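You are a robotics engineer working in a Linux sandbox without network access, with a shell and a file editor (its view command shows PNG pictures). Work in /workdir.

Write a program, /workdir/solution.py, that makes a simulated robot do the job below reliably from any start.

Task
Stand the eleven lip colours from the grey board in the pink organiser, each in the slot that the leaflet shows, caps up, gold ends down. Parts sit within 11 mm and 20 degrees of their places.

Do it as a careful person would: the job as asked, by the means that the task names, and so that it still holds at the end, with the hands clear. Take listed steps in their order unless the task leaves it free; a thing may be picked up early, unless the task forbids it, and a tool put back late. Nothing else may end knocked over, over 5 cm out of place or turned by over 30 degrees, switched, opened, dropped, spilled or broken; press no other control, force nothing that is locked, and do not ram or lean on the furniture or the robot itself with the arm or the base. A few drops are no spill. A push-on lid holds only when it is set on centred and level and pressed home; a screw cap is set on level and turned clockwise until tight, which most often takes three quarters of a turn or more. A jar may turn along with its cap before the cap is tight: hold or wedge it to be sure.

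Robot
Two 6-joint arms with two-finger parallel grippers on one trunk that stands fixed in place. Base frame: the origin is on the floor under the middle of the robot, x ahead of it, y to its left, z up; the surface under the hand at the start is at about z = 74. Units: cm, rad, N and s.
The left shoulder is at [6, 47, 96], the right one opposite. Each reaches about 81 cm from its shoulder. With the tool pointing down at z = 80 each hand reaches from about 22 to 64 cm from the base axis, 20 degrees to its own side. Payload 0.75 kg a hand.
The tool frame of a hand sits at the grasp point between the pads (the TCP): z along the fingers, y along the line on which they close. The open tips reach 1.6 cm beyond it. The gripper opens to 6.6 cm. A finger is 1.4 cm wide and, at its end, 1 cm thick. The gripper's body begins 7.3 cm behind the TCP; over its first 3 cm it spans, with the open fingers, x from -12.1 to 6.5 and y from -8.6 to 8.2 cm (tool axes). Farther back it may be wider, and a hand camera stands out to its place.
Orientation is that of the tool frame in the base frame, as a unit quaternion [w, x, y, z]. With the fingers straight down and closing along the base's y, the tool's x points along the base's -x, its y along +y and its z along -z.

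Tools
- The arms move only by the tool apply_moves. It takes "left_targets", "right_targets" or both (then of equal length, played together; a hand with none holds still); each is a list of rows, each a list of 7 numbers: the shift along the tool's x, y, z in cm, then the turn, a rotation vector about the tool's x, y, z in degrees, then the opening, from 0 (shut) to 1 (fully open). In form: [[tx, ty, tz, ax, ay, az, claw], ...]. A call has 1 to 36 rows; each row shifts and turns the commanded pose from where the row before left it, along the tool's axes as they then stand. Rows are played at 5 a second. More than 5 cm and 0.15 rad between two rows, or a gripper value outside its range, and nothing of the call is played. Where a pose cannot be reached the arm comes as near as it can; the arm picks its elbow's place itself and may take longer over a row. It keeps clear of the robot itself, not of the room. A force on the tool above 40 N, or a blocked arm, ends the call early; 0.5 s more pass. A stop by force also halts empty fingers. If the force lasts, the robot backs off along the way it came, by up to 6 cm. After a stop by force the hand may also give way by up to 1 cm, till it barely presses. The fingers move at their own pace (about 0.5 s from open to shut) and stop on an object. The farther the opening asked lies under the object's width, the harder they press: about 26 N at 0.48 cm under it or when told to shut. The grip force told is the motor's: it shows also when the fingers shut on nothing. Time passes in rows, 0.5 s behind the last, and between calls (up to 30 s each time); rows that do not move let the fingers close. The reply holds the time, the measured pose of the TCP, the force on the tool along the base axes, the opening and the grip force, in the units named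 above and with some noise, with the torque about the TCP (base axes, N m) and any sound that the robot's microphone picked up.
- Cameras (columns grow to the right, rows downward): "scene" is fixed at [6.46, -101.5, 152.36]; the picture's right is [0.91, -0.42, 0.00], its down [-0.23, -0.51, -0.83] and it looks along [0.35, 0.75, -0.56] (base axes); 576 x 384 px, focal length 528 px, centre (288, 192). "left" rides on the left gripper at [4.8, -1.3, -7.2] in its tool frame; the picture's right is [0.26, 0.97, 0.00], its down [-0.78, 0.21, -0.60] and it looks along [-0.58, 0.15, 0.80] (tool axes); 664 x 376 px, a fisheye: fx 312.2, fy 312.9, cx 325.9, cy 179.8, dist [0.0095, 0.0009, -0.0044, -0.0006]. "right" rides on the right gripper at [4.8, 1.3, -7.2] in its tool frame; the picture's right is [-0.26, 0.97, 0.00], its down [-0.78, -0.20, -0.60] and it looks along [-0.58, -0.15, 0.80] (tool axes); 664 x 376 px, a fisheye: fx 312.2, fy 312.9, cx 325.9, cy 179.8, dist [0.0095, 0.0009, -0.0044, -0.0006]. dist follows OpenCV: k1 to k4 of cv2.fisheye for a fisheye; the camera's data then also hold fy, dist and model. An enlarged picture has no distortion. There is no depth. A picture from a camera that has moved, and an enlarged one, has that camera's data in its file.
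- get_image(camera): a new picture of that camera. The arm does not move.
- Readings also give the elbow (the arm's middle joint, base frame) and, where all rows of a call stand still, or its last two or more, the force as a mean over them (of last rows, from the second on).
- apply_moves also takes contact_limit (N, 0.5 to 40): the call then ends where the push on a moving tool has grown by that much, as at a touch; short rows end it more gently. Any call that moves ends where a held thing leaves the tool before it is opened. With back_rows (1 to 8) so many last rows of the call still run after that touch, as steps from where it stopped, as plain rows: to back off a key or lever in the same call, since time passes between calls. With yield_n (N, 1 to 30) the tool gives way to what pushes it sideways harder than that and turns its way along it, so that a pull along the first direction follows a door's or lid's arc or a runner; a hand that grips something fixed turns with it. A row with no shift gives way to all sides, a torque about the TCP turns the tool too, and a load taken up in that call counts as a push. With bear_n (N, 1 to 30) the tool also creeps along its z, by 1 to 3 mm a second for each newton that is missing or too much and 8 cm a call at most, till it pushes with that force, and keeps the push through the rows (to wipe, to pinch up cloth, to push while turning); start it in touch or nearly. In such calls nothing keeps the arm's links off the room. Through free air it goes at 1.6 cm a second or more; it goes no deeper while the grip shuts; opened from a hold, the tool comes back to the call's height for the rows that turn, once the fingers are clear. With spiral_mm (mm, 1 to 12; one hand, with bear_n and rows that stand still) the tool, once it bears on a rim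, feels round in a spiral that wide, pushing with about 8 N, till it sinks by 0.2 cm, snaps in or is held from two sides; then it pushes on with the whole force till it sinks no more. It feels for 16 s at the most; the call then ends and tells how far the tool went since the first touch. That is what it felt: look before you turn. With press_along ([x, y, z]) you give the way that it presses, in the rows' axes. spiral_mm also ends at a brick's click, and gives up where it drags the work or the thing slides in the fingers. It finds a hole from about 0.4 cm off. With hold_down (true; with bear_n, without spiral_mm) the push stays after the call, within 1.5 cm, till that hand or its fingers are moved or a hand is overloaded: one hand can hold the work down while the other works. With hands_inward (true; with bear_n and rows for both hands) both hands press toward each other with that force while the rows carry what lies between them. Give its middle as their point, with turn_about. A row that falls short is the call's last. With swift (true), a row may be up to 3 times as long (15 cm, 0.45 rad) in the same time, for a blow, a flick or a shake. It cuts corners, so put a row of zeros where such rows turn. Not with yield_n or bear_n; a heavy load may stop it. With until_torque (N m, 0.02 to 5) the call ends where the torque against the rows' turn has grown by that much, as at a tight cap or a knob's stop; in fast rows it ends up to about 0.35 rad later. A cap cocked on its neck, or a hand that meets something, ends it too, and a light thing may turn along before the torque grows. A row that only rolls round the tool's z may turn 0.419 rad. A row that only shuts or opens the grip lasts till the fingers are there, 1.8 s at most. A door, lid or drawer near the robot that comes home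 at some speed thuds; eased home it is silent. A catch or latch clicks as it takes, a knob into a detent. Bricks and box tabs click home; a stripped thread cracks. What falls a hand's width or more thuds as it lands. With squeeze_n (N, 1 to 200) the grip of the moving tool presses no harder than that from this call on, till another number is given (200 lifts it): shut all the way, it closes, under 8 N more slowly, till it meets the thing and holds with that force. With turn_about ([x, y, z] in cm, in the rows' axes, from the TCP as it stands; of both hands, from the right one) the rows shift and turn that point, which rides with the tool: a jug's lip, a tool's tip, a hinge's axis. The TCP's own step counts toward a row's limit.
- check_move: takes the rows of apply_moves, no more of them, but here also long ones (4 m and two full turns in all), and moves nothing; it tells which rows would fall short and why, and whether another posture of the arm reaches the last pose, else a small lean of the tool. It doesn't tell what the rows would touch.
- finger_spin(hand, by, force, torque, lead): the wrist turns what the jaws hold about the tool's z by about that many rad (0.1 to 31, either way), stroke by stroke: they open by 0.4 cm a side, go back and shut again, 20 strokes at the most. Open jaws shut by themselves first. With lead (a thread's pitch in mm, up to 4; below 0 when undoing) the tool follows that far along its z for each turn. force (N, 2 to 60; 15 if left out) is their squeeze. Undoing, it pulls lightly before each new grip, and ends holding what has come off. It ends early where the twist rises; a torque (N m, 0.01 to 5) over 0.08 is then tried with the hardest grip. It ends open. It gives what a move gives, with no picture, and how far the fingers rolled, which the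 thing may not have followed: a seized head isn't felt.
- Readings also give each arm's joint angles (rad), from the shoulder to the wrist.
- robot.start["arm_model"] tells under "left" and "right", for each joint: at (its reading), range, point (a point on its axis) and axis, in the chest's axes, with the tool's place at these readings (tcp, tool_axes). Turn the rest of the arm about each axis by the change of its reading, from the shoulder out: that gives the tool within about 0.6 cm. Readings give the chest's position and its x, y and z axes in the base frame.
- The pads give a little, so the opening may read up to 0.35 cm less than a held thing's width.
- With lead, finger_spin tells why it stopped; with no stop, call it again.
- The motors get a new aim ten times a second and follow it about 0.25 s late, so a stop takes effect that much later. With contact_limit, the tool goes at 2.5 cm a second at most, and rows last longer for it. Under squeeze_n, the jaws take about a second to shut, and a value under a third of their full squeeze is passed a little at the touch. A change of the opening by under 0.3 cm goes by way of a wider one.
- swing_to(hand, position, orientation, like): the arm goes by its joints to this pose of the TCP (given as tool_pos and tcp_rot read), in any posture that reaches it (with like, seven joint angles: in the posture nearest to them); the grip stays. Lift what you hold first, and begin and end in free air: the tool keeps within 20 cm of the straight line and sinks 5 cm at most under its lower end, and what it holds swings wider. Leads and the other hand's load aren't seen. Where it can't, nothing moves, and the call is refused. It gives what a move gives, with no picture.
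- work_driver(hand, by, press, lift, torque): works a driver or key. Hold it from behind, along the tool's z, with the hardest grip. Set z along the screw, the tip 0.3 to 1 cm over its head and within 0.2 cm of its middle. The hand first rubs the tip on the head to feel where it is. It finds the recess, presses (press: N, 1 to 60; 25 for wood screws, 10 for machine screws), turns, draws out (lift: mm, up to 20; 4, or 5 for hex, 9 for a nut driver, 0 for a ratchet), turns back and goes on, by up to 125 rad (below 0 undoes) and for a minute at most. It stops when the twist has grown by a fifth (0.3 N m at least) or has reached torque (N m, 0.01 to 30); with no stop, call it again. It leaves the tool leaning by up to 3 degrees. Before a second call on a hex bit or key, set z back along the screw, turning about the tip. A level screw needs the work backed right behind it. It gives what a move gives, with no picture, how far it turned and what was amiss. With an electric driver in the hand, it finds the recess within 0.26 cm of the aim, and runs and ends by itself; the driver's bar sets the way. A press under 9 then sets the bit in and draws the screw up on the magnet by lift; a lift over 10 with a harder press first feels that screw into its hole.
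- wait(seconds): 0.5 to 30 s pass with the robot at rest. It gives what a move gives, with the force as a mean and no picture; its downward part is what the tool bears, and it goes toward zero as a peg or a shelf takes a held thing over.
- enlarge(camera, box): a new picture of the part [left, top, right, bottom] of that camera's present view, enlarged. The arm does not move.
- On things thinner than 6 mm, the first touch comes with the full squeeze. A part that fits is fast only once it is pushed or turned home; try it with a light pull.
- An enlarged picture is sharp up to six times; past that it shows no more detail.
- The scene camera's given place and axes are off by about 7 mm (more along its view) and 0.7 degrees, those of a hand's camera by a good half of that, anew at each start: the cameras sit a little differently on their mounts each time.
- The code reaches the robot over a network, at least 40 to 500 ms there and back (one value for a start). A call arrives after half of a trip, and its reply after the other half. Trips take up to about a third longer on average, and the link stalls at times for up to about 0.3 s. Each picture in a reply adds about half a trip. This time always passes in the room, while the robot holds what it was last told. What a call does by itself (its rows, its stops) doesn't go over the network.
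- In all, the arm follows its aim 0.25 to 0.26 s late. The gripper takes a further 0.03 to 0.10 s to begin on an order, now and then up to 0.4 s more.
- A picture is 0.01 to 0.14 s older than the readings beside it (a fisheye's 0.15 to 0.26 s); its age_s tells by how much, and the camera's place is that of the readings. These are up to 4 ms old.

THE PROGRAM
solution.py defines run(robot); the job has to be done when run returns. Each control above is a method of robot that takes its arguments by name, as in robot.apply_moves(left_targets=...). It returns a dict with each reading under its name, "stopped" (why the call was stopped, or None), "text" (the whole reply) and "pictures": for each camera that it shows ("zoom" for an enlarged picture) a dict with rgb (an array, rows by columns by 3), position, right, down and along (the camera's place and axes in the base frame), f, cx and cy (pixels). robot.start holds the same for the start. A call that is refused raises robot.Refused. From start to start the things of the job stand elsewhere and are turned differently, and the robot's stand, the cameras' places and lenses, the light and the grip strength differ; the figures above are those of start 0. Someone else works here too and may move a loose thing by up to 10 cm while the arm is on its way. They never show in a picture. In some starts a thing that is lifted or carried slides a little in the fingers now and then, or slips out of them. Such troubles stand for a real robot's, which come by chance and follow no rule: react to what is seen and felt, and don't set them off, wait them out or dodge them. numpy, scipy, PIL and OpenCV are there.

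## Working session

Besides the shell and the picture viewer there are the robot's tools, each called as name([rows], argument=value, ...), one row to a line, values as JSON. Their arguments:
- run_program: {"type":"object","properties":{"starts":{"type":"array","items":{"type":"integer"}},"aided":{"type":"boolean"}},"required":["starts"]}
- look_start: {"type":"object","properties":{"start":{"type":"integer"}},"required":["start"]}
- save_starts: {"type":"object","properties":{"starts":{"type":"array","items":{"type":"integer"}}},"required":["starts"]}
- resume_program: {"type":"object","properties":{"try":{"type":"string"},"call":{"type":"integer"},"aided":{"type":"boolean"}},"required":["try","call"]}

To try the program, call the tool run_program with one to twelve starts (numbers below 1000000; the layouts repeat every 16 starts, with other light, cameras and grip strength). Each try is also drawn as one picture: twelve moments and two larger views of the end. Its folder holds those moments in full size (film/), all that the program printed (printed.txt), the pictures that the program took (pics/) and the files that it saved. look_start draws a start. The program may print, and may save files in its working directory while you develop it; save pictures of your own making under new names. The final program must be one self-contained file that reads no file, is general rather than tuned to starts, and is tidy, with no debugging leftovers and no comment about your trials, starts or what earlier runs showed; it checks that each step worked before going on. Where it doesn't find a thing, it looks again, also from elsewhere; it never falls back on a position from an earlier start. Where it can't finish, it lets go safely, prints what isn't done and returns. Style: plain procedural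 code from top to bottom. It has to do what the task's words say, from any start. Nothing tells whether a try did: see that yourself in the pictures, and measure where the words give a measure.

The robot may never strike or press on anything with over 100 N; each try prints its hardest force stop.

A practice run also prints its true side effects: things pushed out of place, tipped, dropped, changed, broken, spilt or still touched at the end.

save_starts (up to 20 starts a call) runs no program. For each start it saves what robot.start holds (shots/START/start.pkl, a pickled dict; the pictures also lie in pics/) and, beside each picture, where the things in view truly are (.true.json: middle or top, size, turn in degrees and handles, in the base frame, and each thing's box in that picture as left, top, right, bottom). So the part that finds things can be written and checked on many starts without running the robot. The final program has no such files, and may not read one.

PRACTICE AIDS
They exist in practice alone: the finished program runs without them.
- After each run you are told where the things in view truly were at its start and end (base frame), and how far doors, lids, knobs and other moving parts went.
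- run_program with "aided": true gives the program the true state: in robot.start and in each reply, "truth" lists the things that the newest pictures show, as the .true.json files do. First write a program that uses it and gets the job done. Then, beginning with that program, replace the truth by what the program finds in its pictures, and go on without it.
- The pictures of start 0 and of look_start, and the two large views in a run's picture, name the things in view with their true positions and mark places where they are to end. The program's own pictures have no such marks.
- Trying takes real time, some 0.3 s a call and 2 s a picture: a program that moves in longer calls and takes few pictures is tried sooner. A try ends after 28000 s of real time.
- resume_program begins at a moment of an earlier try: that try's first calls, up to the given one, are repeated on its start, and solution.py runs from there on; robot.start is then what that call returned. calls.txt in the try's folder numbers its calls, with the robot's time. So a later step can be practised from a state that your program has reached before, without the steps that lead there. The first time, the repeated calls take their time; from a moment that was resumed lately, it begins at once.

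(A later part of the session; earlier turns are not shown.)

```bash
cd /workdir && cat src/e_org* src/f_rod*
```

```text
# ---------------------------------------------------------------- finding the organiser, and calibrating against it
WORK_AREA = (22, -42, 74, 38)
ARM_DOUBT = np.r_[np.radians([0.8, 0.8, 0.8, 3, 3, 3, 0.5, 0.5, 0.5]), 0.5, 0.4, 0.7]
ARM_DRIFT = np.r_[np.radians([0.02, 0.02, 0.02, 0.05, 0.05, 0.05]), np.zeros(6)]
VIEW_DOUBT = np.r_[np.radians([0.12] * 3), [0.025] * 3]  # of a single picture's pose


def rim_model():
    """Points on the middle of the organiser's rims, with the direction of the rim at each and its row."""
    shares = (0.23, 0.41, 0.59, 0.77)
    rims = [((i - 2 + t) * PITCH, (j - 1.5) * PITCH, RIM[min(j, 2)], 1, 0, 0) for j in range(4) for i in range(4) for t in shares]
    rims += [((i - 2) * PITCH, (j - 1.5 + t) * PITCH, RIM[j], 0, 1, 0) for j in range(3) for i in range(5) for t in shares]
    return np.hsplit(np.array(rims), 2)


RIM_POINTS, RIM_WAYS = rim_model()


def log_brightness(view):
    return np.log(view["rgb"].astype(np.float32).mean(2) + 10)


def ridge_image(brightness, per_cm):
    """High on thin bright bands, such as the rims."""
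    return np.clip(blur(brightness, 0.13 * per_cm) - blur(brightness, 0.42 * per_cm), -0.15, 0.15)


def find_rims(view, brightness, points, ways, reach):
    """Pixel of the rim near each point, searched across it; the direction across; and how plain the rim is there."""
    at = project(view, points)
    along = project(view, points + 0.2 * ways) - at
    across = unit(along)[:, ::-1] * [-1, 1]
    half = np.abs(((project(view, points + WALL / 2 * np.cross(UP, ways)) - at) * across).sum(1))[:, None]
    steps = np.arange(-reach, reach + 0.01, 0.5)

    def level(offset):
        centre = at[:, None] + (steps + offset)[..., None] * across[:, None]
        return np.mean([sample(brightness, centre + k * along[:, None]) for k in (-1, -0.5, 0, 0.5, 1)], 0)

    rise, fall = level(1.2 - half) - level(-1.2 - half), level(half - 1.2) - level(half + 1.2)
    offset, strength = peaks(np.minimum(rise, fall) + 0.3 * (rise + fall), steps)
    return at + offset[:, None] * across, across, strength


def peaks(scores, steps):
    """Place and height of the maximum in each row of scores."""
    scores = np.nan_to_num(scores)
    rows, best = np.arange(len(scores)), np.argmax(scores[:, 1:-1], 1) + 1
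    before, top, after = scores[rows, best - 1], scores[rows, best], scores[rows, best + 1]
    return steps[best] + (steps[1] - steps[0]) * np.clip((before - after) / (2 * (before - 2 * top + after) - 1e-9), -1, 1), top


def open_rims(w, view):
    """The points of the rims that a view should show, and the rim's direction at each; in the organiser's axes."""
    seen = shown(w, view, placed(RIM_POINTS, *organiser_pose(w)))
    return RIM_POINTS[seen], RIM_WAYS[seen]


def rims_in_place(w, view):
    """Are the few rims that a close view shows where they are expected?"""
    (model, ways), (place, R) = open_rims(w, view), organiser_pose(w)
    if len(model) < 6:
        return True
    reach = 0.3 * view["f"] / norm(place + 4.5 * UP - view["position"])
    return np.mean(find_rims(view, blur(log_brightness(view), 0.8), placed(model, place, R), ways @ R.T, reach)[2] > 0.1) > 0.58


def supposing(w, estimate):
    """The organiser and the parts in it as they would stand with another estimate."""
    trial = dict(w, estimate=estimate)
    return dict(trial, parts=[stood(trial, part) for part in parts_that_are(w, "standing")])


def dot_votes(w, view):
    """How many more of the coloured dots on the standing parts a view shows in their places than it misses."""
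    parts = [part for part in parts_that_are(w, "standing") if part["kind"] != "lipstick" and shown(w, view, top(part)[None], part)[0]]
    if not parts:
        return 0
    near = grid(*[np.linspace(-0.8, 0.8, 9)] * 2, [0])
    colours = sample(colours_of(w, view), project(view, np.array([top(part) + near for part in parts])))
    hues = np.array([PAINTS[part["paint"][0]][:2] for part in parts])[:, None]
    least_depth = np.where(colours[..., 2] > 0.4, 0.12, 0.45)  # glare makes a dot pale
    alike = ((unit(colours[..., :2]) * unit(hues)).sum(2) > 0.975) & (norm(colours[..., :2]) > least_depth * norm(hues))
    return np.where(alike.mean(1) > 0.08, 1, -1).sum()


def fit_organiser(w, view):
    """Fit the estimate to the rims in a view. Gives (score, estimate, covariance).

    The score is the share of the rims in view that were found, raised or lowered by the dots on the standing parts."""
    hand = view["hand"]
    mean = np.r_[w["estimate"], np.zeros(6)]
    covariance = np.diag(np.r_[np.zeros(28), VIEW_DOUBT ** 2])
    covariance[:28, :28] = w["covariance"]

    def posed(x):
        position, axes = camera_pose(w, hand, view["q"], x[ARM_ERRORS[hand]])
        camera = dict(view, position=position + x[31:34], axes=axes @ rot_vec(x[28:31]))
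        return camera, x[ORGANISER][:3], rot(Z, x[ORGANISER][3])

    def seen_at(x, points):
        camera, place, R = posed(x)
        return project(camera, placed(points, place, R))

    model, ways = open_rims(w, aim(w, view))
    failed = (0, w["estimate"], w["covariance"])
    if len(model) < 20:
        return failed
    per_cm = norm(seen_at(mean, model + 0.1 * ways) - seen_at(mean, model)).mean() / 0.1
    brightness = log_brightness(view)
    smooth = blur(brightness, 0.8)

    def settle(start):
        x, spread = robust_fit(lambda x: (seen_at(x, model[::5]) - start[::5]).ravel(), mean, mean, covariance, 0.1 * per_cm, 1e3)
        for reach in np.array([0.6, 0.4, 0.25, 0.15]) * per_cm:
            camera, place, R = posed(x)
            found, across, strength = find_rims(camera, smooth, placed(model, place, R), ways @ R.T, max(reach, 2.5))
            plain = strength > 0.06
            if plain.sum() < 12:
                return failed

            def miss(x):
                return ((seen_at(x, model[plain]) - found[plain]) * across[plain]).sum(1)

            x, spread = robust_fit(miss, x, mean, covariance, 0.05 * per_cm, reach / 5)
        hits = np.zeros(len(model), bool)
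        hits[plain] = np.abs(miss(x)) < max(0.8, 0.05 * per_cm)
        share = min(hits[ways[:, axis] == 1].sum() / (np.sum(ways[:, axis] == 1) + 2) for axis in (X, Y))
        return share * np.clip(1 + dot_votes(supposing(w, x[:28]), posed(x)[0]) / 4, 0.6, 2), x[:28], spread[:28, :28]

    # Slide and turn the whole pattern over the picture, as far as the estimate is in doubt.
    expected = seen_at(mean, model)
    slope = np.array([(seen_at(mean + step, model[:1]) - expected[:1])[0] / 1e-4 for step in 1e-4 * np.eye(34)])
    doubt = np.clip(3 * np.sqrt(np.diag(slope.T @ covariance @ slope).max()) / per_cm, 0.9, 6)
    slides = grid(*[np.arange(-doubt, doubt + 0.01, 0.15)] * 2)
    turned = [seen_at(mean, model @ rot(Z, turn)) for turn in np.radians(np.arange(-4, 5) * min(2.5, doubt))]
    ridges = ridge_image(brightness, per_cm)
    match = np.array([np.nan_to_num(sample(ridges, pattern + per_cm * slides[:, None])).mean(1) for pattern in turned])
    best = failed
    for _ in range(3):
        turn, slide = np.unravel_index(match.argmax(), match.shape)
        if best[0] < 0.5 and match[turn, slide] > -1:
            best = max(best, settle(turned[turn] + per_cm * slides[slide]), key=lambda fit: fit[0])
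        match[:, norm(slides - slides[slide]) < 0.7] = -1

    # The pattern also fits fairly well one slot aside, so the fit must stand out from those neighbours.
    for _ in range(4):
        if not 0.3 < best[0] < 0.88:
            break
        aside = [seen_at(np.r_[best[1], np.zeros(6)], model + [x * PITCH, y * PITCH, 0]) for x, y in ((1, 0), (-1, 0), (0, 1), (0, -1))]
        rivals = [settle(start) for start in aside if np.abs((start - expected).mean(0)).max() < (doubt + 0.5) * per_cm]
        rival = max(rivals, key=lambda fit: fit[0], default=failed)
        if rival[0] <= best[0]:
            return best if rival[0] < best[0] - 0.07 else failed
        best = rival
    return best


def accept(w, view, estimate, covariance):
    w["estimate"], w["covariance"] = estimate, covariance
    aim(w, view)
    for part in w["parts"]:
        if part["state"] == "standing":
            part.update(stood(w, part))


def sight_organiser(w, view, may_have_moved=0.01, enough=0.55):
    """Improve the estimate with a view of the organiser. False if it is not seen where it is expected."""
    drift = np.zeros(28)
    drift[ARM_ERRORS[view["hand"]]] = ARM_DRIFT
    drift[ORGANISER] = may_have_moved * np.array([1, 1, 0, 0.15])
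    w["covariance"] = w["covariance"] + np.diag(drift ** 2)
    score, estimate, covariance = fit_organiser(w, view)
    if score > enough:
        accept(w, view, estimate, covariance)
    return score > enough


def search_organiser(w, view):
    """Look for the pattern of rims all over a view, in every heading. True if it is found."""
    scale, half = 5, 38
    brightness = log_brightness(view)
    ridges = []
    for height in RIM:
        plan, points = top_view(view, brightness, board_height(w) + height, WORK_AREA, scale)
        ridges.append(np.nan_to_num(ridge_image(plan, 1.3 * scale)))
    guesses = []
    for turn in np.radians(np.arange(0, 360, 5)):
        match = 0
        for height, image in zip(RIM, ridges):
            cells = np.round(RIM_POINTS[RIM_POINTS[:, Z] == height] @ rot(Z, -turn) * scale).astype(int) + half
            pattern = np.zeros((2 * half + 1,) * 2, np.float32)
            pattern[cells[:, X], cells[:, Y]] = 1
            match = match + cv2.filter2D(image, -1, pattern, borderType=cv2.BORDER_CONSTANT)
        guesses.append((match.max(), *points.reshape(-1, 3)[match.argmax(), :2], turn))
    guesses = [guess for i, guess in enumerate(guesses) if guess[0] >= max(guesses[i - 1][0], guesses[(i + 1) % len(guesses)][0])]
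    covariance = w["covariance"].copy()
    loose = [24, 25, 27]
    covariance[loose, :] = covariance[:, loose] = 0
    covariance[loose, loose] = 4, 4, 0.03
    fits = []
    for _, x, y, turn in sorted(guesses, reverse=True)[:4]:
        trial = supposing(w, np.r_[w["estimate"][:24], x, y, board_height(w), turn])
        fits.append(fit_organiser(dict(trial, covariance=covariance), view))
        if fits[-1][0] > 0.8:
            break
    score, estimate, covariance = max(fits, key=lambda fit: fit[0])
    if score > 0.65:
        accept(w, view, estimate, covariance)
    return score > 0.65


def check_organiser(w, view):
    """Find the organiser in a view that should show all of it, though someone may have moved it. True if that worked."""
    return sight_organiser(w, view, 0.15, 0.8) or search_organiser(w, view) or sight_organiser(w, view, enough=0.42)


def locate_organiser(w):
    """Find the organiser afresh, from one place after another, and confirm it from above. True if that worked."""
    for hand, x, y in (("right", 45, -5), ("left", 45, 3), ("right", 45, -17), ("left", 45, 15), ("right", 36, -5), ("left", 54, 0)):
        view = look_at(w, hand, np.array([x, y, board_height(w) + 4]), 31)
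        if view and search_organiser(w, view):
            view = look_at(w, hand, organiser_pose(w)[0] + 4.5 * UP, 25)
            if view and search_organiser(w, view):
                return True
    return False


def calibrate(w, hand):
    """Sight the organiser from postures as unlike each other as may be. Gives the views in which that worked."""
    use(w, hand)
    visited, views = [], []
    for distance in (25, 19, 23, 18, 22, 18, 21, 19, 24, 20, 22, 25):
        q, cost = viewpoints(w, hand, organiser_pose(w)[0] + 4.5 * UP, distance, (0, 20, 35, 48) if views else (0, 20, 30))
        if len(q) and len(views) < 7:
            novelty = np.min([norm((q - old) * [2, 2, 2, 1, 2, 0.6]) for old in visited], 0) if visited else -cost
            visited.append(q[np.argmax(novelty - 0.25 * np.abs(q - w[hand]["q"]).max(1) - 0.3 * cost)])
            travel(w, hand, visited[-1])
            view = take_view(w, hand)
            if sight_organiser(w, view, enough=0.78) or search_organiser(w, view):
                views.append(view)
    return views


# ---------------------------------------------------------------- measuring one part by its outline
DOT_RADIUS = 0.6  # of the coloured dot on the cap of a gloss or a tint
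ANY_SIDE = np.array([0.6, 0.7, 0.4])


def rod_axes(part, side=ANY_SIDE):
    """The part's own axes: x as near to the side as may be, z toward the cap."""
    y = unit(np.cross(part["axis"], side))
    return np.column_stack([np.cross(y, part["axis"]), y, part["axis"]])


def girdle(part, height, radius, square=True):
    """Points round the part at a height, in its own axes."""
    ways = heading(np.linspace(0, 2 * np.pi, 32, endpoint=False))
    if square and part["kind"] == "tint":
        ways = ways / (np.abs(ways) ** 3).sum(1, keepdims=True) ** (1 / 3)
    return ways * radius + height * UP


def rod_edges(part, eye):
    """Points on the edges that show from the eye, and the edge's direction at each; all in the part's own axes."""
    length, radius = part["length"], part["radius"]
    profile = [(0, 0.08), (0.08, 0)] + [(length - 0.35 * (1 - np.sin(a)), 0.35 * (1 - np.cos(a))) for a in np.linspace(0, np.pi / 2, 4)]
    skin = np.vstack([girdle(part, height, radius - inset) for height, inset in profile])
    seen = (skin - eye) @ rod_axes(dict(axis=unit(length / 2 * UP - eye)))
    flat = seen[:, :2] / seen[:, 2:]
    hull = cv2.convexHull(flat.astype(np.float32), returnPoints=False)[:, 0]
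    hull = np.r_[hull, hull[0]]
    way = np.r_[0, np.cumsum(norm(np.diff(flat[hull], axis=0)))]
    lines = [np.column_stack([np.interp(np.linspace(0, way[-1], 65), way, skin[hull, i]) for i in range(3)])]
    for height in {part["lower"], part["cap"]}:
        ring = girdle(part, height, radius)
        lines.append(np.roll(ring, 16 - np.argmax(unit(ring * [1, 1, 0]) @ eye), 0)[11:22])
    if eye[Z] > length + 1 and part["kind"] != "lipstick":
        dot = girdle(part, length, DOT_RADIUS, square=False)
        lines.append(np.vstack([dot, dot[0]])[::2] * [1.02, 1.02, 1])
    return np.vstack([(line[1:] + line[:-1]) / 2 for line in lines]), np.vstack([unit(np.diff(line, axis=0)) for line in lines])


def edge_image(rgb, sigma):
    """Edges as vectors at twice their angle, with a length from 0 (none) to 1 (plain)."""
    smooth = blur(np.log(rgb.astype(np.float32) + 25), sigma)
    dx, dy = (cv2.Sobel(smooth, -1, *order) * sigma / 8 for order in ((1, 0), (0, 1)))
    edges = np.dstack([(dx * dx - dy * dy).sum(2), 2 * (dx * dy).sum(2)])
    size = norm(edges)[..., None] + 1e-9
    return edges / (size + 0.05 * np.sqrt(size))


def apartness(at, reach):
    """For each set of pixels, a weight for each: 1 if it is alone, less where several crowd on the same edge."""
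    x, y = np.moveaxis((at / reach).astype(np.float32), 2, 0)
    return 1 / np.maximum(1 - (x[:, None] - x[..., None]) ** 2 - (y[:, None] - y[..., None]) ** 2, 0).sum(2)


def fit_rod(w, view, part, side, doubt, trust=0.015):
    """The part as it best fits the edges in a view, and how well (0 to 1).

    The doubt is how far it may be from where it is thought to be: along its own x, y and z, and tilted about x and y.
    The greater the trust, the plainer a change must be to be believed."""
    pivot = {"held": part["length"] - GRIP_BELOW_TOP, "lying": part["length"] / 2, "standing": SLOT_DEPTH / 2}[part["state"]] * UP
    axes = rod_axes(part, side)
    centre = part["foot"] + axes @ pivot
    per_cm = view["f"] / norm(centre - view["position"])
    edges = edge_image(view["rgb"], max(1.0, 0.025 * per_cm))
    random = np.random.default_rng(0)

    def posed(x):
        R = axes @ rot(X, x[..., 3]) @ rot(Y, x[..., 4])
        return centre + x[..., :3] @ axes.T - R @ pivot, R

    best = np.zeros((1, 5))
    for spread, count, keep, haze in ((1, 5000, 60, 0.09), (0.2, 3000, 30, 0.06), (0.1, 1500, 15, 0.035), (0.05, 800, 6, 0.02),
                                      (0.025, 400, 3, 0.012), (0.012, 300, 1, 0.012)):
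        foot, R = posed(best[0])
        model, ways = rod_edges(part, (view["position"] - foot) @ R)
        points = placed(model, foot, R)
        seen = shown(w, view, points, part)
        if seen.sum() < 20:
            return part, 0
        along = project(view, points + 0.1 * ways @ R.T) - project(view, points)
        angle = 2 * np.arctan2(along[seen, X], -along[seen, Y])
        steps = np.maximum(spread * doubt, np.minimum(doubt, 2.5 * spread * np.array([0.3, 0.3, 0.6, 0.06, 0.06])))
        x = np.vstack([best, np.resize(best, (count, 5)) + random.triangular(-1, 0, 1, (count, 5)) * 1.3 * steps])
        at = project(view, placed(model[seen], *posed(x)))
        found = np.nan_to_num(sample(blur(edges, haze * per_cm), at))
        plain = found[..., 0] * np.cos(angle) + found[..., 1] * np.sin(angle)
        weights = np.vstack([apartness(some, 0.25 * per_cm) for some in np.array_split(at, count // 100)])
        quality = (plain * weights).sum(1) / weights.sum(1)
        merit = quality * np.sqrt(weights.sum(1)) * (1 + (4 * x / doubt) ** 2).prod(1) ** -trust
        order = np.argsort(-merit)[:keep]
        best = x[order]
    foot, R = posed(best[0])
    return dict(part, foot=foot, axis=R[:, Z]), quality[order[0]]
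```

```bash
cd /workdir && cat src/f_scan* src/g_plan*
```

```text
# ---------------------------------------------------------------- finding the board and the parts on it
# Colours against the felt's, as logarithms: red over green, blue over green, brightness.
PAINTS = {"red": (0.9, 0, -0.2), "yellow": (0.22, -1.12, 0), "purple": (0.42, 0.57, -0.05), "green": (-0.6, -0.47, -0.2),
          "blue": (-0.39, 0.44, -0.1), "orange": (0.55, -0.5, 0.1), "pink": (0.5, 0.2, 0.38), "teal": (-0.66, -0.06, 0.17),
          "brown": (0.39, -0.24, -0.4), "gold": (0.17, -0.5, 0.25), "white": (0.02, -0.06, 0.62), "black": (0.03, -0.02, -0.7)}


def colours_of(w, view):
    """The picture in the terms of PAINTS."""
    red, green, blue = np.moveaxis(np.log(blur(view["rgb"].astype(np.float32), 0.8) + 6), 2, 0)
    return np.dstack([red - green, blue - green, (red + green + blue) / 3]) - w[view["hand"]]["felt"]


def likeness(colours, paint):
    """How like the paint each colour is, from 0 to 1; it may be somewhat paler or deeper, lighter or darker."""
    hue, brightness = np.array(PAINTS[paint][:2], np.float32), PAINTS[paint][2]
    depth = np.clip(colours[..., :2] @ hue / (hue @ hue), 0.75, 1.35)[..., None]
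    lighter = np.clip(colours[..., 2] - brightness, -9 * (paint != "black"), 9 * (paint != "white"))
    miss = (norm(colours[..., :2] - depth * hue) / (0.06 + 0.07 * norm(hue))) ** 2 + (np.maximum(np.abs(lighter) - 0.25, 0) / 0.13) ** 2
    return np.nan_to_num(np.exp(-miss / 2)).astype(np.float32)


def board_view(w, view, height, area, scale):
    """The colours as seen from above, blank where the hand or the organiser is in the way or the view is too flat."""
    fingers = placed(finger_points(view["gap"]), *tool_pose(w, view["hand"], view["q"])).reshape(-1, 6, 2, 3)
    shapes = [fingers[i:i + 2, :, side].reshape(-1, 3) for i in range(len(fingers) - 1) for side in (0, 1)]
    for row, rim in enumerate(RIM):
        corners = grid([-5.6, 5.6], (row - 1) * PITCH + np.array([-1.55, 1.55]), [0, rim])
        shapes.append(placed(corners, *organiser_pose(w)))
    shapes += [part["foot"] + np.vstack([girdle(part, 0, 1), girdle(part, part["length"], 1.6)])
               for part in w["parts"] if part["state"] == "standing"]
    colours = colours_of(w, view)
    for shape in shapes:
        cv2.fillConvexPoly(colours, cv2.convexHull(project(view, shape).astype(np.int32)), (np.nan,) * 3)
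    plan, points = top_view(view, colours, board_height(w) + height, area, scale)
    ray = unit(points - view["position"])
    plan[(ray[..., Z] > -0.5) | (ray @ view["axes"][:, Z] < 0.55)] = np.nan
    return plan, points


def learn_felt(w, hand, views):
    """Take the felt's colour from round the organiser, where all that is not felt is wood, and so less blue."""
    w[hand]["felt"] = np.zeros(3, np.float32)
    x, y, _ = organiser_pose(w)[0]
    colours = np.vstack([board_view(w, view, 0, (x - 10, y - 14, x + 10, y + 14), 2)[0].reshape(-1, 3) for view in views])
    colours = colours[np.isfinite(colours[:, 0])]
    colours = colours[np.argsort(colours[:, 1] - colours[:, 0])][len(colours) * 2 // 5:len(colours) * 9 // 10]
    w[hand]["felt"] = np.median(colours, 0)


def fit_board(w, views):
    """Lay the board's rectangle over as much felt and as little wood as may be."""
    scale, area, evidence = 2, (20, -58, 78, 48), 0
    for view in views:
        plan, points = board_view(w, view, 0, area, scale)
        felt = (norm(plan[..., :2]) < 0.09) & (np.abs(plan[..., 2]) < 0.4)
        wood = (plan[..., 1] - plan[..., 0] < -0.2) & (plan[..., 2] > 0.1)
        evidence = evidence + felt - wood.astype(np.float32)
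    evidence = np.clip(evidence, -1, 1)
    offsets = grid(*[np.arange(-34 * scale, 34 * scale + 1) / scale] * 2, [0])
    fits = []
    for turn in np.radians(np.arange(-12, 12.1, 1)):
        inside = np.clip((BOARD_HALF - np.abs(offsets @ rot(Z, turn))[:, :2]).min(1) + 0.5, 0, 1).reshape(68 * scale + 1, -1)
        match = cv2.filter2D(evidence, -1, (inside / inside.sum()).astype(np.float32), borderType=cv2.BORDER_CONSTANT)
        fits.append((match.max(), *points.reshape(-1, 3)[match.argmax(), :2], turn))
    w["board"] = np.array(max(fits)[1:])


def lying_at(part, centre, turn):
    return dict(part, state="lying", axis=heading(turn), foot=centre - heading(turn) * part["length"] / 2, stance=UP)


def match_parts(w, view):
    """For each lost part, how much the likeliest place in a view looks like it, and the part lying there."""
    scale, (x, y, _) = 3, view["position"]
    plan, points = board_view(w, view, 1, (x - 30, y - 30, x + 30, y + 30), scale)
    shade = cv2.medianBlur(np.clip(128 + 100 * np.nan_to_num(plan[..., 2]), 0, 255).astype(np.uint8), 23)
    plan[..., 2] -= 0.8 * np.minimum(shade / np.float32(100) - 1.28, 0.15)
    plan[on_board(w, points)[..., X] > BOARD_HALF[X] + 14] = np.nan
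    for part in parts_that_are(w, "lying"):
        plan[rod_distance(points, part) < 0.3] = np.nan
    parts = parts_that_are(w, "lost")
    maps = {paint: likeness(plan, paint) for part in parts for paint in part["paint"]}
    offsets = grid(*[np.arange(-7 * scale, 7 * scale + 1) / scale] * 2, [0]).reshape(14 * scale + 1, -1, 3)

    def stands_out(paint, turn, start, end):
        along, across, _ = np.moveaxis(offsets @ rot(Z, turn), 2, 0)
        outside = np.maximum(np.abs(along - (start + end) / 2) - (end - start) / 2, np.abs(across) - 0.85)
        core, fringe = np.clip(-3 * outside, 0, 1), np.clip(1.5 - 3 * np.abs(outside - 0.8), 0, 1)
        stencil = (core / core.sum() - 1.2 * fringe / fringe.sum()).astype(np.float32)
        return np.maximum(cv2.filter2D(maps[paint], -1, stencil, borderType=cv2.BORDER_CONSTANT), 0)

    matches = []
    for part in parts:
        half, fits = part["length"] / 2, []
        for turn in np.radians(np.arange(0, 360, 9)):
            match = stands_out(part["paint"][0], turn, -half, part["lower"] - half) * stands_out(part["paint"][1], turn, part["cap"] - half, half)
            fits.append((np.sqrt(match.max()), turn, *points.reshape(-1, 3)[match.argmax()]))
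        score, turn, *centre = max(fits)
        centre[Z] = ground_height(w, np.array(centre)) + part["radius"]
        matches.append((score, part, lying_at(part, np.array(centre), turn)))
    return sorted(matches, key=lambda match: -match[0])


def paint_match(w, view, part):
    """How well the colours along a lying part are its own, from 0 to 1; None if the view does not show enough of it."""
    toward = unit(view["position"] - middle(part))
    side = unit(np.cross(part["axis"], toward))
    if toward[Z] < 0.5 or abs(toward @ part["axis"]) > 0.8:
        return None
    colours = colours_of(w, view)
    around = (rod_points(part)[:, None] + np.outer([-3, -2.2, 2.2, 3], side)).reshape(-1, 1, 3)
    shade = np.median(np.nan_to_num(sample(colours, project(view, around))[..., 2]))
    match = 1
    for paint, (start, end) in zip(part["paint"], ((0, part["lower"]), (part["cap"], part["length"]))):
        along, across = grid(np.linspace(start + 0.4, end - 0.4, 10), np.linspace(-0.55, 0.55, 5)).T
        points = part["foot"] + np.outer(along, part["axis"]) + np.outer(across, side) + 0.75 * np.cross(side, part["axis"])
        seen = shown(w, view, points, part)
        if seen.mean() < 0.8:
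            return None
        match *= likeness(sample(colours, project(view, points[seen, None])) - [0, 0, 0.8 * min(shade, 0.15)], paint).mean()
    return np.sqrt(match)


def scan(w, view):
    """Note which lying parts a view no longer shows where they were, and which lost ones it shows. Gives doubtful places."""
    for part in parts_that_are(w, "lying"):
        match = paint_match(w, view, part)
        if match is not None and match < 0.12:
            part["state"] = "lost"
    doubtful = []
    for score, part, guess in match_parts(w, view) if parts_that_are(w, "lost") else []:
        if score > 0.25 and all(rod_distance(rod_points(guess), other).min() > 0 for other in parts_that_are(w, "lying")):
            fit, quality = fit_rod(w, view, guess, np.cross(UP, guess["axis"]), np.array([0.5, 0.1, 0.7, 0.01, 0.3]))
            if quality > 0.3 and (paint_match(w, view, fit) or 0) > 0.42:
                part.update(lying_at(part, middle(fit), heading_of(fit["axis"])))
            elif score > 0.33:
                doubtful.append((part, middle(guess)))
    return doubtful


def look_from_either_hand(w, point, distance):
    for hand in HANDS if point[Y] < w["board"][1] else HANDS[::-1]:
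        view = look_at(w, hand, point, distance)
        if view:
            return view


def find_parts(w, wanted):
    """Look from place after place, the likeliest first, till these parts are found. False if one stays lost."""
    spots = list(from_board(w, np.vstack([grid([-7, 7], [-20, 0, 20], [1]), grid([-15, 0, 15], [-30, -10, 10, 30], [1])])))
    hints = [(part, middle(part)) for part in wanted if part["foot"] is not None]
    visited = []
    while any(part["state"] == "lost" for part in wanted) and spots:
        hints = [(part, at) for part, at in hints if part["state"] == "lost" and all(norm((at - old)[:2]) > 3 for old in visited)]
        if hints:
            point = np.r_[hints.pop(0)[1][:2], board_height(w) + 1]
        else:
            point = spots.pop(int(np.argmin(norm(np.array(spots) - visited[0]))) if visited and len(spots) <= 12 else 0)
        visited.append(point)
        view = look_from_either_hand(w, point, 25)
        if view:
            hints += scan(w, view)
    return all(part["state"] != "lost" for part in wanted)


# ---------------------------------------------------------------- planning
SLANTS = np.radians([45, 55, 65, 75])  # between the fingers and a part that is held by its cap
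GRIP_BELOW_TOP = 1.25
PICK_GAP = 3.4
TIP_ROOM = 0.25  # between the fingertips and the board
LIFT = 4.5
GOOD = 0.45  # a merit with which a move is safe enough; merits are 1 at best, and below 0 if something is in the way


def make_grasp(hand, part, offset, way, slant):
    """A grip on a lying part, so far from its middle, with the tool's pose in axes that have the cap toward x.

    The fingers lean from the cap's end (way 1) or the foot's (way -1), with the camera on that side."""
    x, z = np.array([way * np.sin(slant), 0, -np.cos(slant)]), np.array([-way * np.cos(slant), 0, -np.sin(slant)])
    height = 1.62 * np.sin(slant) + 0.7 * abs(np.cos(slant)) + TIP_ROOM - part["radius"]
    p, R = np.array([offset, 0, 0]) - z * height / np.sin(slant), np.column_stack([x, np.cross(z, x), z])
    held = dict(part, foot=([-part["length"] / 2, 0, 0] - p) @ R, axis=R[X])
    return dict(hand=hand, p=p, R=R, offset=offset, slant=slant, twist=0, gap=PICK_GAP, held=held)


def twisted(grasp, twist):
    """The grasp turned about the vertical. The part swings into line with the fingers, and is then held by the plain grasp."""
    pivot = np.array([grasp["offset"], 0, 0])
    return dict(grasp, p=pivot + rot(Z, twist) @ (grasp["p"] - pivot), R=rot(Z, twist) @ grasp["R"], twist=twist,
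                gap=PICK_GAP + 2.5 * abs(twist), merit=grasp["merit"] - 1.5 * abs(twist), plain=grasp)


def grasp_pose(grasp, centre, turn):
    return centre + rot(Z, turn) @ grasp["p"], rot(Z, turn) @ grasp["R"]


def pick_merits(w, part, grasp, centres, turns):
    """How good the grasp is, for the part lying at each of these places."""
    hand, (p, R) = grasp["hand"], grasp_pose(grasp, centres, turns)
    merits = -np.maximum(strain(hand, p, R), strain(hand, p + LIFT * UP, R))
    able = np.isfinite(merits)
    fingers, body = hand_clearance(w, p[able], R[able], grasp["gap"], part)
    merits[able] += np.minimum(1, np.minimum((fingers - 0.05) / 0.7, (body - 0.3) / 1.1))
    return merits


def merit_here(w, part, grasp):
    return pick_merits(w, part, grasp, middle(part)[None], heading_of(part["axis"])[None])[0]


def foot_place(w, part, lean, depth):
    """Where the foot of a part that leans so to the front must be, so far below the rim of its slot."""
    return slot_mouth(w, part) + organiser_pose(w)[1] @ [0, np.tan(lean) * (depth - 0.65), -depth]


def insertion_pose(w, held, bearing, lean, depth):
    """Tool pose that holds the part so deep in its slot, leaning to the front, with the fingers pointing to the bearing.

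    The bearing is counted from the organiser's back."""
    _, O = organiser_pose(w)
    ahead = unit(UP - held["axis"] * held["axis"][Z])
    R = O @ rot(X, lean) @ rot(Z, bearing + np.pi / 2) @ np.array([ahead, np.cross(held["axis"], ahead), held["axis"]])
    return foot_place(w, held, lean, depth) - R @ held["foot"], R


def plan_insertion(w, hand, held):
    """Best way to bring a part held like this into its slot: merit, bearing, lean and depth."""
    if held["kind"] == "tint":  # square: its faces must stay along the slot's walls
        sides, twists = grid([0, -90, 90], [0, -8, 8]).T
    else:
        sides, twists = np.arange(-180, 180, 10), 0
    bearings = np.radians(sides + twists)
    best = dict(merit=-np.inf)
    for lean, depth, cost in ((0, 1.6, 0), (0, 1.1, 0.15), (6, 1.3, 0.2), (-6, 1.3, 0.2), (11, 1.3, 0.45)):
        if lean < 0 and held["row"] < 2:
            continue
        p, R = insertion_pose(w, held, bearings, np.radians(lean), depth)
        fingers, body = hand_clearance(w, p, R, 2 * held["radius"] + 0.4, held)
        merits = np.minimum(1, np.minimum((fingers + 0.3) / 0.7, (body - 0.2) / 1.2)) - cost - np.abs(twists) / 80 - np.abs(sides) / 3000
        merits -= np.max([strain(hand, p + step, R) for step in (0, (depth + 4) * UP, entry_step(w, held, 1), entry_step(w, held, -1))], 0)
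        if merits.max() > best["merit"]:
            best = dict(merit=merits.max(), bearing=bearings[merits.argmax()], lean=np.radians(lean), depth=depth)
    return best


def entry_step(w, part, side):
    """From the slot to the place before it (side 1) or behind it (side -1) from which the part is brought in."""
    return organiser_pose(w)[1] @ [0, -2.5 * side if side > 0 or part["row"] == 2 else 0, 3.5]


def cap_grasps(w, part):
    """Grips on the cap that let the part go into its slot, each with the merit of that."""
    grasps = [make_grasp(hand, part, part["length"] / 2 - GRIP_BELOW_TOP, 1, slant) for hand in HANDS for slant in SLANTS]
    for grasp in grasps:
        grasp["merit"] = plan_insertion(w, grasp["hand"], grasp["held"])["merit"] - 0.2 * abs(grasp["slant"] - np.radians(58))
    return [grasp for grasp in grasps if grasp["merit"] > -np.inf]


def carry_grasps(part):
    """Grips that serve to lay the part elsewhere."""
    reach = part["length"] / 2 - 1.8
    return [dict(make_grasp(hand, part, offset, way, slant), merit=1 - 0.03 * abs(offset) - 0.12 * abs(slant - 1.5))
            for hand in HANDS for offset in (0, -reach, reach) for way in (1, -1) for slant in np.radians([45, 60, 75, 90, 105, 120])]


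def takings(w, part):
    """The ways to take a part where it lies, as (merit, grasp), the best first."""
    grasps = [twisted(grasp, twist) for grasp in carry_grasps(part) for twist in np.radians([0, -20, 20])]
    ways = [(min(merit_here(w, part, grasp), grasp["merit"]), grasp) for grasp in grasps]
    return sorted(ways, key=lambda way: -way[0])


def free_places(w, part):
    """Middles and headings at which the part can lie on free felt, and what each costs."""
    x, y, turns = grid(np.arange(-12, 12.1, 2), np.arange(-26, 26.1, 2), np.radians(np.arange(0, 360, 15))).T
    centres = from_board(w, np.column_stack([x, y, np.full(len(x), part["radius"])]))
    rods = rod_points(dict(part, foot=centres - heading(turns) * part["length"] / 2, axis=heading(turns)))
    edge = (BOARD_HALF - np.abs(on_board(w, rods)[..., :2])).min((1, 2))
    room = clearance(w, rods, part).min(1)
    cost = 0.002 * norm(centres - middle(part)) + 0.06 * np.maximum(4 - room, 0) + 0.05 * np.maximum(5 - edge, 0)
    free = (edge > 2) & (room >= min(2.3, room[edge > 2].max()))
    return centres[free], turns[free], cost[free]


def plan_move(w, part, later=None):
    """The next move for a part: merit, grasp and, unless it goes into its slot now, the place to lay it.

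    With a later state of the world the part is only laid down, at a place where it can be taken then."""
    finals = cap_grasps(later or w, part)
    if not finals:
        return dict(merit=-np.inf)
    direct = [dict(merit=-np.inf)]
    for grasp in [] if later else finals:
        pick = merit_here(w, part, grasp)
        direct.append(dict(merit=min(pick, grasp["merit"]) + 0.1 * (pick + grasp["merit"] - 2), grasp=grasp, place=None))
    best = max(direct, key=lambda move: move["merit"])
    ceiling = max(grasp["merit"] for grasp in finals)
    if best["merit"] > min(0.6, ceiling - 0.25):
        return best

    # Work back from the slot: what is the part worth at each place, with one more laying allowed in each round?
    centres, turns, cost = free_places(w, part)

    def merits_there(world, grasps):
        return np.array([np.clip(pick_merits(world, part, grasp, centres, turns), -9, grasp["merit"]) for grasp in grasps])

    def onward(laying):
        return np.minimum(laying, worth) - cost + 0.05 * (laying + worth - 2)

    here, grasps = zip(*takings(w, part)[:30])
    first, further = merits_there(w, [grasp["plain"] for grasp in grasps]), merits_there(later or w, carry_grasps(part))
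    worth = merits_there(later or w, finals).max(0)
    for _ in range(3):
        merits = np.minimum(here, onward(first).max(1)) + 0.05 * (np.maximum(here, -9) - 1) - 0.08
        g = merits.argmax()
        if merits[g] > best["merit"]:
            place = onward(first)[g].argmax()
            best = dict(merit=merits[g], grasp=grasps[g], place=(centres[place], turns[place]))
        worth = np.maximum(worth, np.minimum(further, onward(further).max(1, keepdims=True)).max(0) - 0.12)
    return best


def with_standing(w, parts):
    names = [part["name"] for part in parts]
    return dict(w, parts=[stood(w, part) if part["name"] in names else part for part in w["parts"]])


def row_order(w, parts):
    """The parts of one row from the left or from the right, whichever leaves the fingers more room."""
    def merit(order):
        merits = [max([-9] + [grasp["merit"] for grasp in cap_grasps(with_standing(w, order[:i]), part)]) for i, part in enumerate(order)]
        return min(merits) + np.mean(merits)

    return max(parts, parts[::-1], key=merit) if len(parts) > 1 else parts


def shut_in(w, later, part):
    """Is the part easy to take now, but no longer in that later state?"""
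    return takings(later, part)[0][0] < min(GOOD, takings(w, part)[0][0] - 0.2)
```

```bash
cd /workdir && cat src/i_skill* src/y_start*; cat dev/t_drop.py
```

```text
# ---------------------------------------------------------------- picking, laying and standing
TCP, FINGERTIP = np.zeros(3), np.array([0, 0, 1.2])
STEP = RIM[1] - RIM[0]
# Where to aim within the slot, try after try, if the foot comes down on the rim.
AIMS = 0.2 * np.array([(0, 0), (0, 0), (0, 1), (0, -1), (1, 0), (-1, 0), (0, 0), (1, 1), (-1, 1), (1, -1), (-1, -1)])


def still_held(w, hand, part):
    """Is the part still between the fingers? If not, it counts as lost where the hand is."""
    arm = w[hand]
    if arm["held"] and arm["gap"] < 2 * part["radius"] - 0.5:
        part.update(carried(arm["held"], *tool_pose(w, hand)), state="lost")
        arm["held"] = None
    return arm["held"] is not None


def lower(w, hand, point, targets):
    """Bring a point of the tool down through the targets. False if something holds it up."""
    for target in targets:
        if nudge(w, hand, point, target)[Z] > 0.35 and nudge(w, hand, point, target)[Z] > 0.35:
            return False
    return True


def come_down(w, hand, p, R):
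    """From above a tool pose near the board down to it. False if something is in the way."""
    return follow(w, hand, line(w, hand, tool_pose(w, hand), (p + 1.7 * UP, R)), 2) and lower(w, hand, TCP, [p + 0.7 * UP, p])


def pick(w, part, grasp):
    """Take a lying part and lift it. False if it is not there, or cannot be taken as planned."""
    hand = grasp["hand"]
    use(w, hand)
    set_gap(w, hand, grasp["gap"])
    planned = merit_here(w, part, grasp)
    for _ in range(2):
        p, R = grasp_pose(grasp, middle(part), heading_of(part["axis"]))
        if not travel(w, hand, joints_for(w, hand, p + LIFT * UP, R)):
            return False
        fit, quality = fit_rod(w, take_view(w, hand, part), part, np.cross(UP, part["axis"]), np.array([0.8, 0.2, 1.0, 0.01, 0.15]))
        if quality < max(0.46 - 0.05 * part["unseen"], 0.25):
            part.update(state="lost", unseen=part["unseen"] + 1)
            return False
        moved = norm(rod_points(fit) - rod_points(part)).max()
        part.update(lying_at(part, middle(fit), heading_of(fit["axis"])))
        if moved < 1:
            break
    if merit_here(w, part, grasp) < min(planned, GOOD) - 0.3:
        return False

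    p, R = grasp_pose(grasp, middle(part), heading_of(part["axis"]))
    if come_down(w, hand, p, R):
        set_gap(w, hand, 0)
        if -0.45 < w[hand]["gap"] - 2 * part["radius"] < 0.25 + 1.5 * abs(grasp["twist"]):
            p, R = tool_pose(w, hand)
            w[hand]["held"] = dict(part, foot=(part["foot"] - p) @ R * [1, 0, 1], axis=unit(part["axis"] @ R * [1, 0, 1]))
            w[hand]["grasp"], part["state"] = grasp.get("plain", grasp), "held"
            shift(w, hand, LIFT * UP)
            return still_held(w, hand, part)
        set_gap(w, hand, grasp["gap"])
    shift(w, hand, LIFT * UP)
    part["state"] = "lost"
    return False


def lay(w, hand, part, place, gap_allowed=0.9):
    """Lay the held part on the board, if it gets that near to it. False if it is still held."""
    p, R = grasp_pose(w[hand]["grasp"], *place)
    if travel(w, hand, joints_for(w, hand, p + LIFT * UP, R)) and still_held(w, hand, part):
        come_down(w, hand, p + 0.05 * UP, R)
        if still_held(w, hand, part) and norm(tool_pose(w, hand)[0] - p) < gap_allowed:
            set_gap(w, hand, PICK_GAP)
            w[hand]["held"] = None
            part.update(lying_at(part, *place))
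        shift(w, hand, LIFT * UP)
    return not still_held(w, hand, part)


def put_down(w, hand):
    """Lay what the hand may hold at the easiest free place, or at the next if that is taken after all."""
    for part in parts_that_are(w, "held"):
        if still_held(w, hand, part):
            centres, turns, cost = free_places(w, part)
            merits = pick_merits(w, part, w[hand]["grasp"], centres, turns) - cost
            for gap_allowed in (0.9, 0.9, 0.9, 1.8, 1.8, 3):
                best = merits.argmax()
                if lay(w, hand, part, (centres[best], turns[best]), gap_allowed):
                    break
                merits[norm(centres - centres[best]) < 6] -= 1


def measure_hold(w, hand, known=True):
    """See how the part sits in the fingers. Gives how far its foot is from where it was thought to be; None if unclear."""
    arm = w[hand]
    view = take_view(w, hand, carried(arm["held"], *tool_pose(w, hand)))
    p, R = tool_pose(w, hand)
    before = carried(arm["held"], p, R)
    for trust in (0.08, 0.02) if known else (0.02,):
        fit, quality = fit_rod(w, view, before, R[:, Y], np.array([0.12, 0.5, 0.8, 0.22, 0.035]), trust)
        if quality > 0.58:
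            break
    if quality < 0.4:
        return None
    arm["held"] = dict(arm["held"], foot=(fit["foot"] - p) @ R, axis=fit["axis"] @ R)
    return norm(np.cross(fit["foot"] - before["foot"], fit["axis"])) if quality > 0.5 else None


def hover_height(part):
    """Above the slot's rim, and above the higher wall behind it if there is one."""
    return 1.0 + STEP * (part["row"] < 2)


def come_to_slot(w, hand, plan):
    """Bring the held part over its slot from the side that has the most room. False if it did not get there."""
    held = w[hand]["held"]
    hover, R = insertion_pose(w, held, plan["bearing"], plan["lean"], -hover_height(held))
    steps = np.array([(0, -2.5, 1), (0, 2.5, 1), (-2.5, 0, 1), (2.5, 0, 1), (0, 0, 2), (0, -1.5, 4), (0, 0, 5), (0, 0, 8), (0, 0, 0.5)])
    ways = hover + np.array([1, 0.7, 0.4])[:, None, None] * (steps @ organiser_pose(w)[1].T)
    room = room_round(w, hand, joints_for(w, hand, ways, R).reshape(-1, 6)).reshape(3, -1)
    merits = np.minimum(room[0], 2) + 3 * np.minimum(room.min(0), 0.6) - strain(hand, ways[0], R) - 0.03 * norm(steps)
    entry = ways[0, merits.argmax()]
    return travel(w, hand, joints_for(w, hand, entry, R)) and follow(w, hand, line(w, hand, tool_pose(w, hand), (hover, R)), 1.5)


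def lower_into_slot(w, hand, plan, aside):
    """From over the slot, line the foot up, so far aside, and lower it. True if it is then seen to be deep in the slot."""
    held = w[hand]["held"]
    aside = organiser_pose(w)[1][:, :2] @ aside
    for height in hover_height(held) - np.array([0.3, 0.5, 0.65, 0.75]):
        if norm(nudge(w, hand, held["foot"], foot_place(w, held, plan["lean"], -height) + aside)[:2]) < 0.08:
            break
    depths = [-0.35] * (held["row"] < 2) + [0.5, plan["depth"]]
    if not lower(w, hand, held["foot"], [foot_place(w, held, plan["lean"], depth) + aside for depth in depths]):
        return False
    measure_hold(w, hand)
    x, y, z = (carried(w[hand]["held"], *tool_pose(w, hand))["foot"] - slot_mouth(w, held)) @ organiser_pose(w)[1]
    return max(abs(x), abs(y)) < 0.8 and z < -0.5


def stands(w, hand, part):
    """Does the hand's camera show the part on the floor of its slot? If so, note how it leans."""
    upright, (_, O) = stood(w, dict(part, stance=UP)), organiser_pose(w)
    fit, quality = fit_rod(w, take_view(w, hand, upright), upright, O[:, X], np.array([0.25, 0.25, 0.4, 0.27, 0.27]), 0.01)
    miss = fit["foot"] - upright["foot"]
    if quality < 0.52 or norm(miss[:2]) > 1 or abs(miss[Z]) > 0.7 or clearance(w, top(fit) - 0.5 * UP, part) < 0.3:
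        return False
    part["stance"] = unit(top(fit) - slot_mouth(w, part) + SLOT_DEPTH / 2 * UP) @ O
    part.update(stood(w, part))
    return True


def let_go(w, hand, part):
    """Let the part drop the rest of its slot's depth, draw the fingers off and check that it stands."""
    set_gap(w, hand, w[hand]["gap"] + 0.7)
    w[hand]["held"] = None
    part.update(stood(w, part))
    shift(w, hand, 4 * UP)
    if not stands(w, hand, part):
        view = look_at(w, hand, organiser_pose(w)[0] + 4.5 * UP, 25)
        if not (view and check_organiser(w, view) and stands(w, hand, part)):
            part["state"] = "lost"


def inspect(w, hand, part):
    """From a posture like the one at the slot, find the organiser and see how the part sits. False if either fails."""
    plan = plan_insertion(w, hand, w[hand]["held"])
    posture = joints_for(w, hand, *insertion_pose(w, w[hand]["held"], plan["bearing"], plan["lean"], -6))
    for distance, tilts in ((25, (0, 15, 30, 45)), (28, (25, 40)), (35, (10, 20))):
        view = look_at(w, hand, organiser_pose(w)[0] + 4.5 * UP, distance, posture, tilts)
        if not still_held(w, hand, part):
            return False
        if view and check_organiser(w, view):
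            scan(w, view)
            return measure_hold(w, hand, known=False) is not None
    locate_organiser(w)
    return False


def line_up(w, hand, plan, wary):
    """Over the slot, follow the part if it has slid. False if that is unclear or, if wary, the rims are out of place."""
    for _ in range(3):
        view = take_view(w, hand)
        if wary and not rims_in_place(w, view):
            return False
        sight_organiser(w, view, 0.03)
        slid = measure_hold(w, hand)
        if slid is None or slid < 0.25:
            return slid is not None
        hover = insertion_pose(w, w[hand]["held"], plan["bearing"], plan["lean"], -hover_height(w[hand]["held"]))
        follow(w, hand, line(w, hand, tool_pose(w, hand), hover), 1.5)
    return False


def insert(w, hand, part):
    """Stand the held part in its slot. It stays held if that cannot be done."""
    enough = part["misses"] + 3
    for attempt in range(6):
        if not still_held(w, hand, part) or part["misses"] == enough or plan_insertion(w, hand, w[hand]["held"])["merit"] < -0.5:
            return
        if not inspect(w, hand, part):
            continue
        plan = plan_insertion(w, hand, w[hand]["held"])
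        if plan["merit"] < -0.5 or not come_to_slot(w, hand, plan) or not still_held(w, hand, part):
            continue
        if line_up(w, hand, plan, wary=attempt < 2):
            if lower_into_slot(w, hand, plan, AIMS[part["misses"] % len(AIMS)]) and still_held(w, hand, part):
                return let_go(w, hand, part)
            part["misses"] += 1
        shift(w, hand, (plan["depth"] + 2) * UP)


def straighten(w, part):
    """Push a part that leans in its slot upright with the shut fingertips. False if it stands well, or there is no room."""
    if part["stance"][Z] > np.cos(0.14):
        return False
    offset = (top(part) - slot_mouth(w, part)) * [1, 1, 0]
    outward, sideways, roll = np.radians(grid([-25, 0, 20, 40], [-40, -20, 0, 20, 40], [0, 90, 180, 270])).T
    R = rot(Z, heading_of(offset)) @ rot(Y, np.pi + outward) @ rot(X, sideways) @ rot(Z, roll)
    upright = top(part) - 0.7 * UP - offset + np.outer(1.9 + 1.3 * np.maximum(-outward, 0), unit(offset))
    beside = upright + offset + 0.7 * unit(offset)
    p = np.array([beside + 3 * UP, beside, upright]) - R @ FINGERTIP
    room = np.minimum(*hand_clearance(w, p, R, 0, part)).min(0)
    merits = np.array([np.minimum(room, 1.5) - strain(hand, p, R).max(0) - 0.3 * np.hypot(outward - 0.2, sideways) for hand in HANDS])
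    if merits.max() < 0:
        return False
    side, best = np.unravel_index(merits.argmax(), merits.shape)
    hand, beside, upright = HANDS[side], beside[best], upright[best]
    use(w, hand)
    set_gap(w, hand, 0)
    if travel(w, hand, joints_for(w, hand, p[0, best], R[best])):
        if lower(w, hand, FINGERTIP, [beside + UP, beside]):
            for target in ((beside + upright) / 2, upright, upright, beside):
                nudge(w, hand, FINGERTIP, target)
            part.update(stood(w, dict(part, stance=UP)))
        shift(w, hand, 3 * UP)
    return True


# ---------------------------------------------------------------- the job
def begin(robot):
    w = dict(robot=robot, parts=leaflet_parts(), board=np.array([47.0, -3.0, 0.0]))
    w["estimate"] = np.r_[np.zeros(24), 45, -3, 74.8, 0]
    w["covariance"] = np.diag(np.r_[ARM_DOUBT, ARM_DOUBT, 10, 10, 0.15, 3] ** 2)
    for hand in HANDS:
        p, R = pose_read(robot.start, hand)
        picture = robot.start["pictures"][hand]
        w[hand] = dict(lens=picture, camera_axes=R.T @ picture_axes(picture), camera_offset=picture["position"] - p - R @ camera_mount(hand),
                       lag=FIRST_LAG.copy(), usual_lag=FIRST_LAG.copy(), opening=1.0, held=None)
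    note(w, robot.start)
    for hand in HANDS:
        rest(w, hand)
    return w


def survey(w):
    """Find the organiser, calibrate both arms, and find the board and the parts. False if the job cannot begin."""
    if not locate_organiser(w):
        return False
    views = []
    for hand in HANDS:
        sighted = calibrate(w, hand)
        if len(sighted) < 4:
            return False
        learn_felt(w, hand, [aim(w, view) for view in sighted])
        for x, y in ((0, 14), (-5, 22), (5, 22)):
            views.append(look_at(w, hand, from_board(w, np.array([x, -SIDE[hand] * y, 1])), 29))
        views += sighted
    views = sorted((aim(w, view) for view in views if view), key=lambda view: view["axes"][Z, Z])
    fit_board(w, views)
    for view in views:
        if parts_that_are(w, "lost"):
            scan(w, view)
    return True


def find_lost(w):
    """Search for all lost parts; those that stay lost are given up for now."""
    if not find_parts(w, parts_that_are(w, "lost")):
        for part in parts_that_are(w, "lost"):
            part["state"] = "missing"


def make_move(w, part, move):
    hand = move["grasp"]["hand"]
    if pick(w, part, move["grasp"]):
        if move["place"]:
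            lay(w, hand, part, move["place"])
        else:
            insert(w, hand, part)
        put_down(w, hand)


def check_slots(w, parts):
    """Look at the organiser from one side after another. Gives those of the parts that are never seen in their slots."""
    for hand, distance, tilts in (("right", 25, (15, 30)), ("left", 25, (15, 30)), ("right", 28, (0, 40)), ("left", 28, (0, 40))):
        view = look_at(w, hand, organiser_pose(w)[0] + 4.5 * UP, distance, None, tilts) if parts else None
        if view:
            check_organiser(w, view)
            parts = [part for part in parts if not stands(w, hand, part)]
    return parts


def tidy(w, parts):
    """Check that these parts stand in their slots, and set right those that lean. One that is not there counts as lost."""
    for _ in range(3):
        for part in check_slots(w, parts):
            part["state"] = "lost"
        parts = [part for part in parts_that_are(w, "standing") if straighten(w, part)]
        if not parts:
            break


def stand(w, part):
    """Get one part into its slot, first laying aside the parts that it would shut in."""
    for other in parts_that_are(w, "lying"):
        near = norm((middle(other) - slot_mouth(w, part))[:2]) < 16
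        if other is not part and near and shut_in(w, with_standing(w, [part]), other):
            move = plan_move(w, other, with_standing(w, [part] + [p for p in w["parts"] if p["row"] > other["row"]]))
            if move["merit"] > 0 and not parts_that_are(w, "held"):
                make_move(w, other, move)
    for _ in range(9):
        find_lost(w)
        if part["state"] != "lying" or parts_that_are(w, "held"):
            return
        move, misses = plan_move(w, part), part["misses"]
        if move["merit"] < -0.4:
            return
        make_move(w, part, move)
        if not parts_that_are(w, "held"):
            tidy(w, parts_that_are(w, "standing") if part["misses"] > misses + 1 else [])


def fill_organiser(w):
    """Follow the leaflet's steps, check the whole, and go over it again for what is amiss."""
    for _ in range(3):
        for row in (2, 1, 0):
            for part in row_order(w, [part for part in w["parts"] if part["row"] == row and part["state"] != "standing"]):
                stand(w, part)
        if parts_that_are(w, "held"):
            return
        tidy(w, parts_that_are(w, "standing"))
        if len(parts_that_are(w, "standing")) == len(w["parts"]):
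            return
        for part in parts_that_are(w, "missing"):
            part["state"] = "lost"


def run(robot):
    w = begin(robot)
    try:
        if survey(w):
            fill_organiser(w)
        else:
            print("The organiser could not be made out.")
    except (robot.Refused, np.linalg.LinAlgError) as trouble:
        print("Stopped early:", trouble)
    for hand in HANDS:
        put_down(w, hand)
        park(w, hand)
    left = [part["name"] for part in w["parts"] if part["state"] != "standing"]
    print("Not in the organiser: " + ", ".join(left) if left else "All eleven lip colours stand in their slots.")


# ================= development only: let go of the held part on the way, to practise the recovery
import random as _rnd
DROP_P, DROP_ROWS = 0.45, (6, 30)
_follow0 = follow
class _Dropper:
    def __init__(s, r, hand, row): s.r, s.hand, s.row, s.Refused = r, hand, row, r.Refused
    def __getattr__(s, n): return getattr(s.r, n)
    def apply_moves(s, **k):
        key = s.hand + "_targets"; rows = k[key]
        if s.row is None: return s.r.apply_moves(**k)
        rows = [list(r) for r in rows[:s.row + 2]]
        for r in rows[-3:]: r[6] = 0.45
        s.row = None
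        s.r.apply_moves(**{key: rows})
        out = s.r.apply_moves(**{key: [[0, 0, 0, 0, 0, 0, 0]]})
        say("DROPPED at", np.array(out[s.hand + "_tool_pos"]))
        return dict(out, stopped="dropped")
def follow(w, hand, path, pace=3.5, free_air=False):
    arm = w[hand]
    if not arm["held"]: arm["carried"] = False
    if free_air and arm["held"] and not arm.get("carried"):
        arm["carried"] = True
        _rnd.seed(int(w["estimate"][24] * 1e6) + _D["n"])
        if _rnd.random() < DROP_P:
            robot = w["robot"]; w["robot"] = _Dropper(robot, hand, _rnd.randint(*DROP_ROWS))
            try: return _follow0(w, hand, path, pace, free_air)
            finally: w["robot"] = robot
    return _follow0(w, hand, path, pace, free_air)
```

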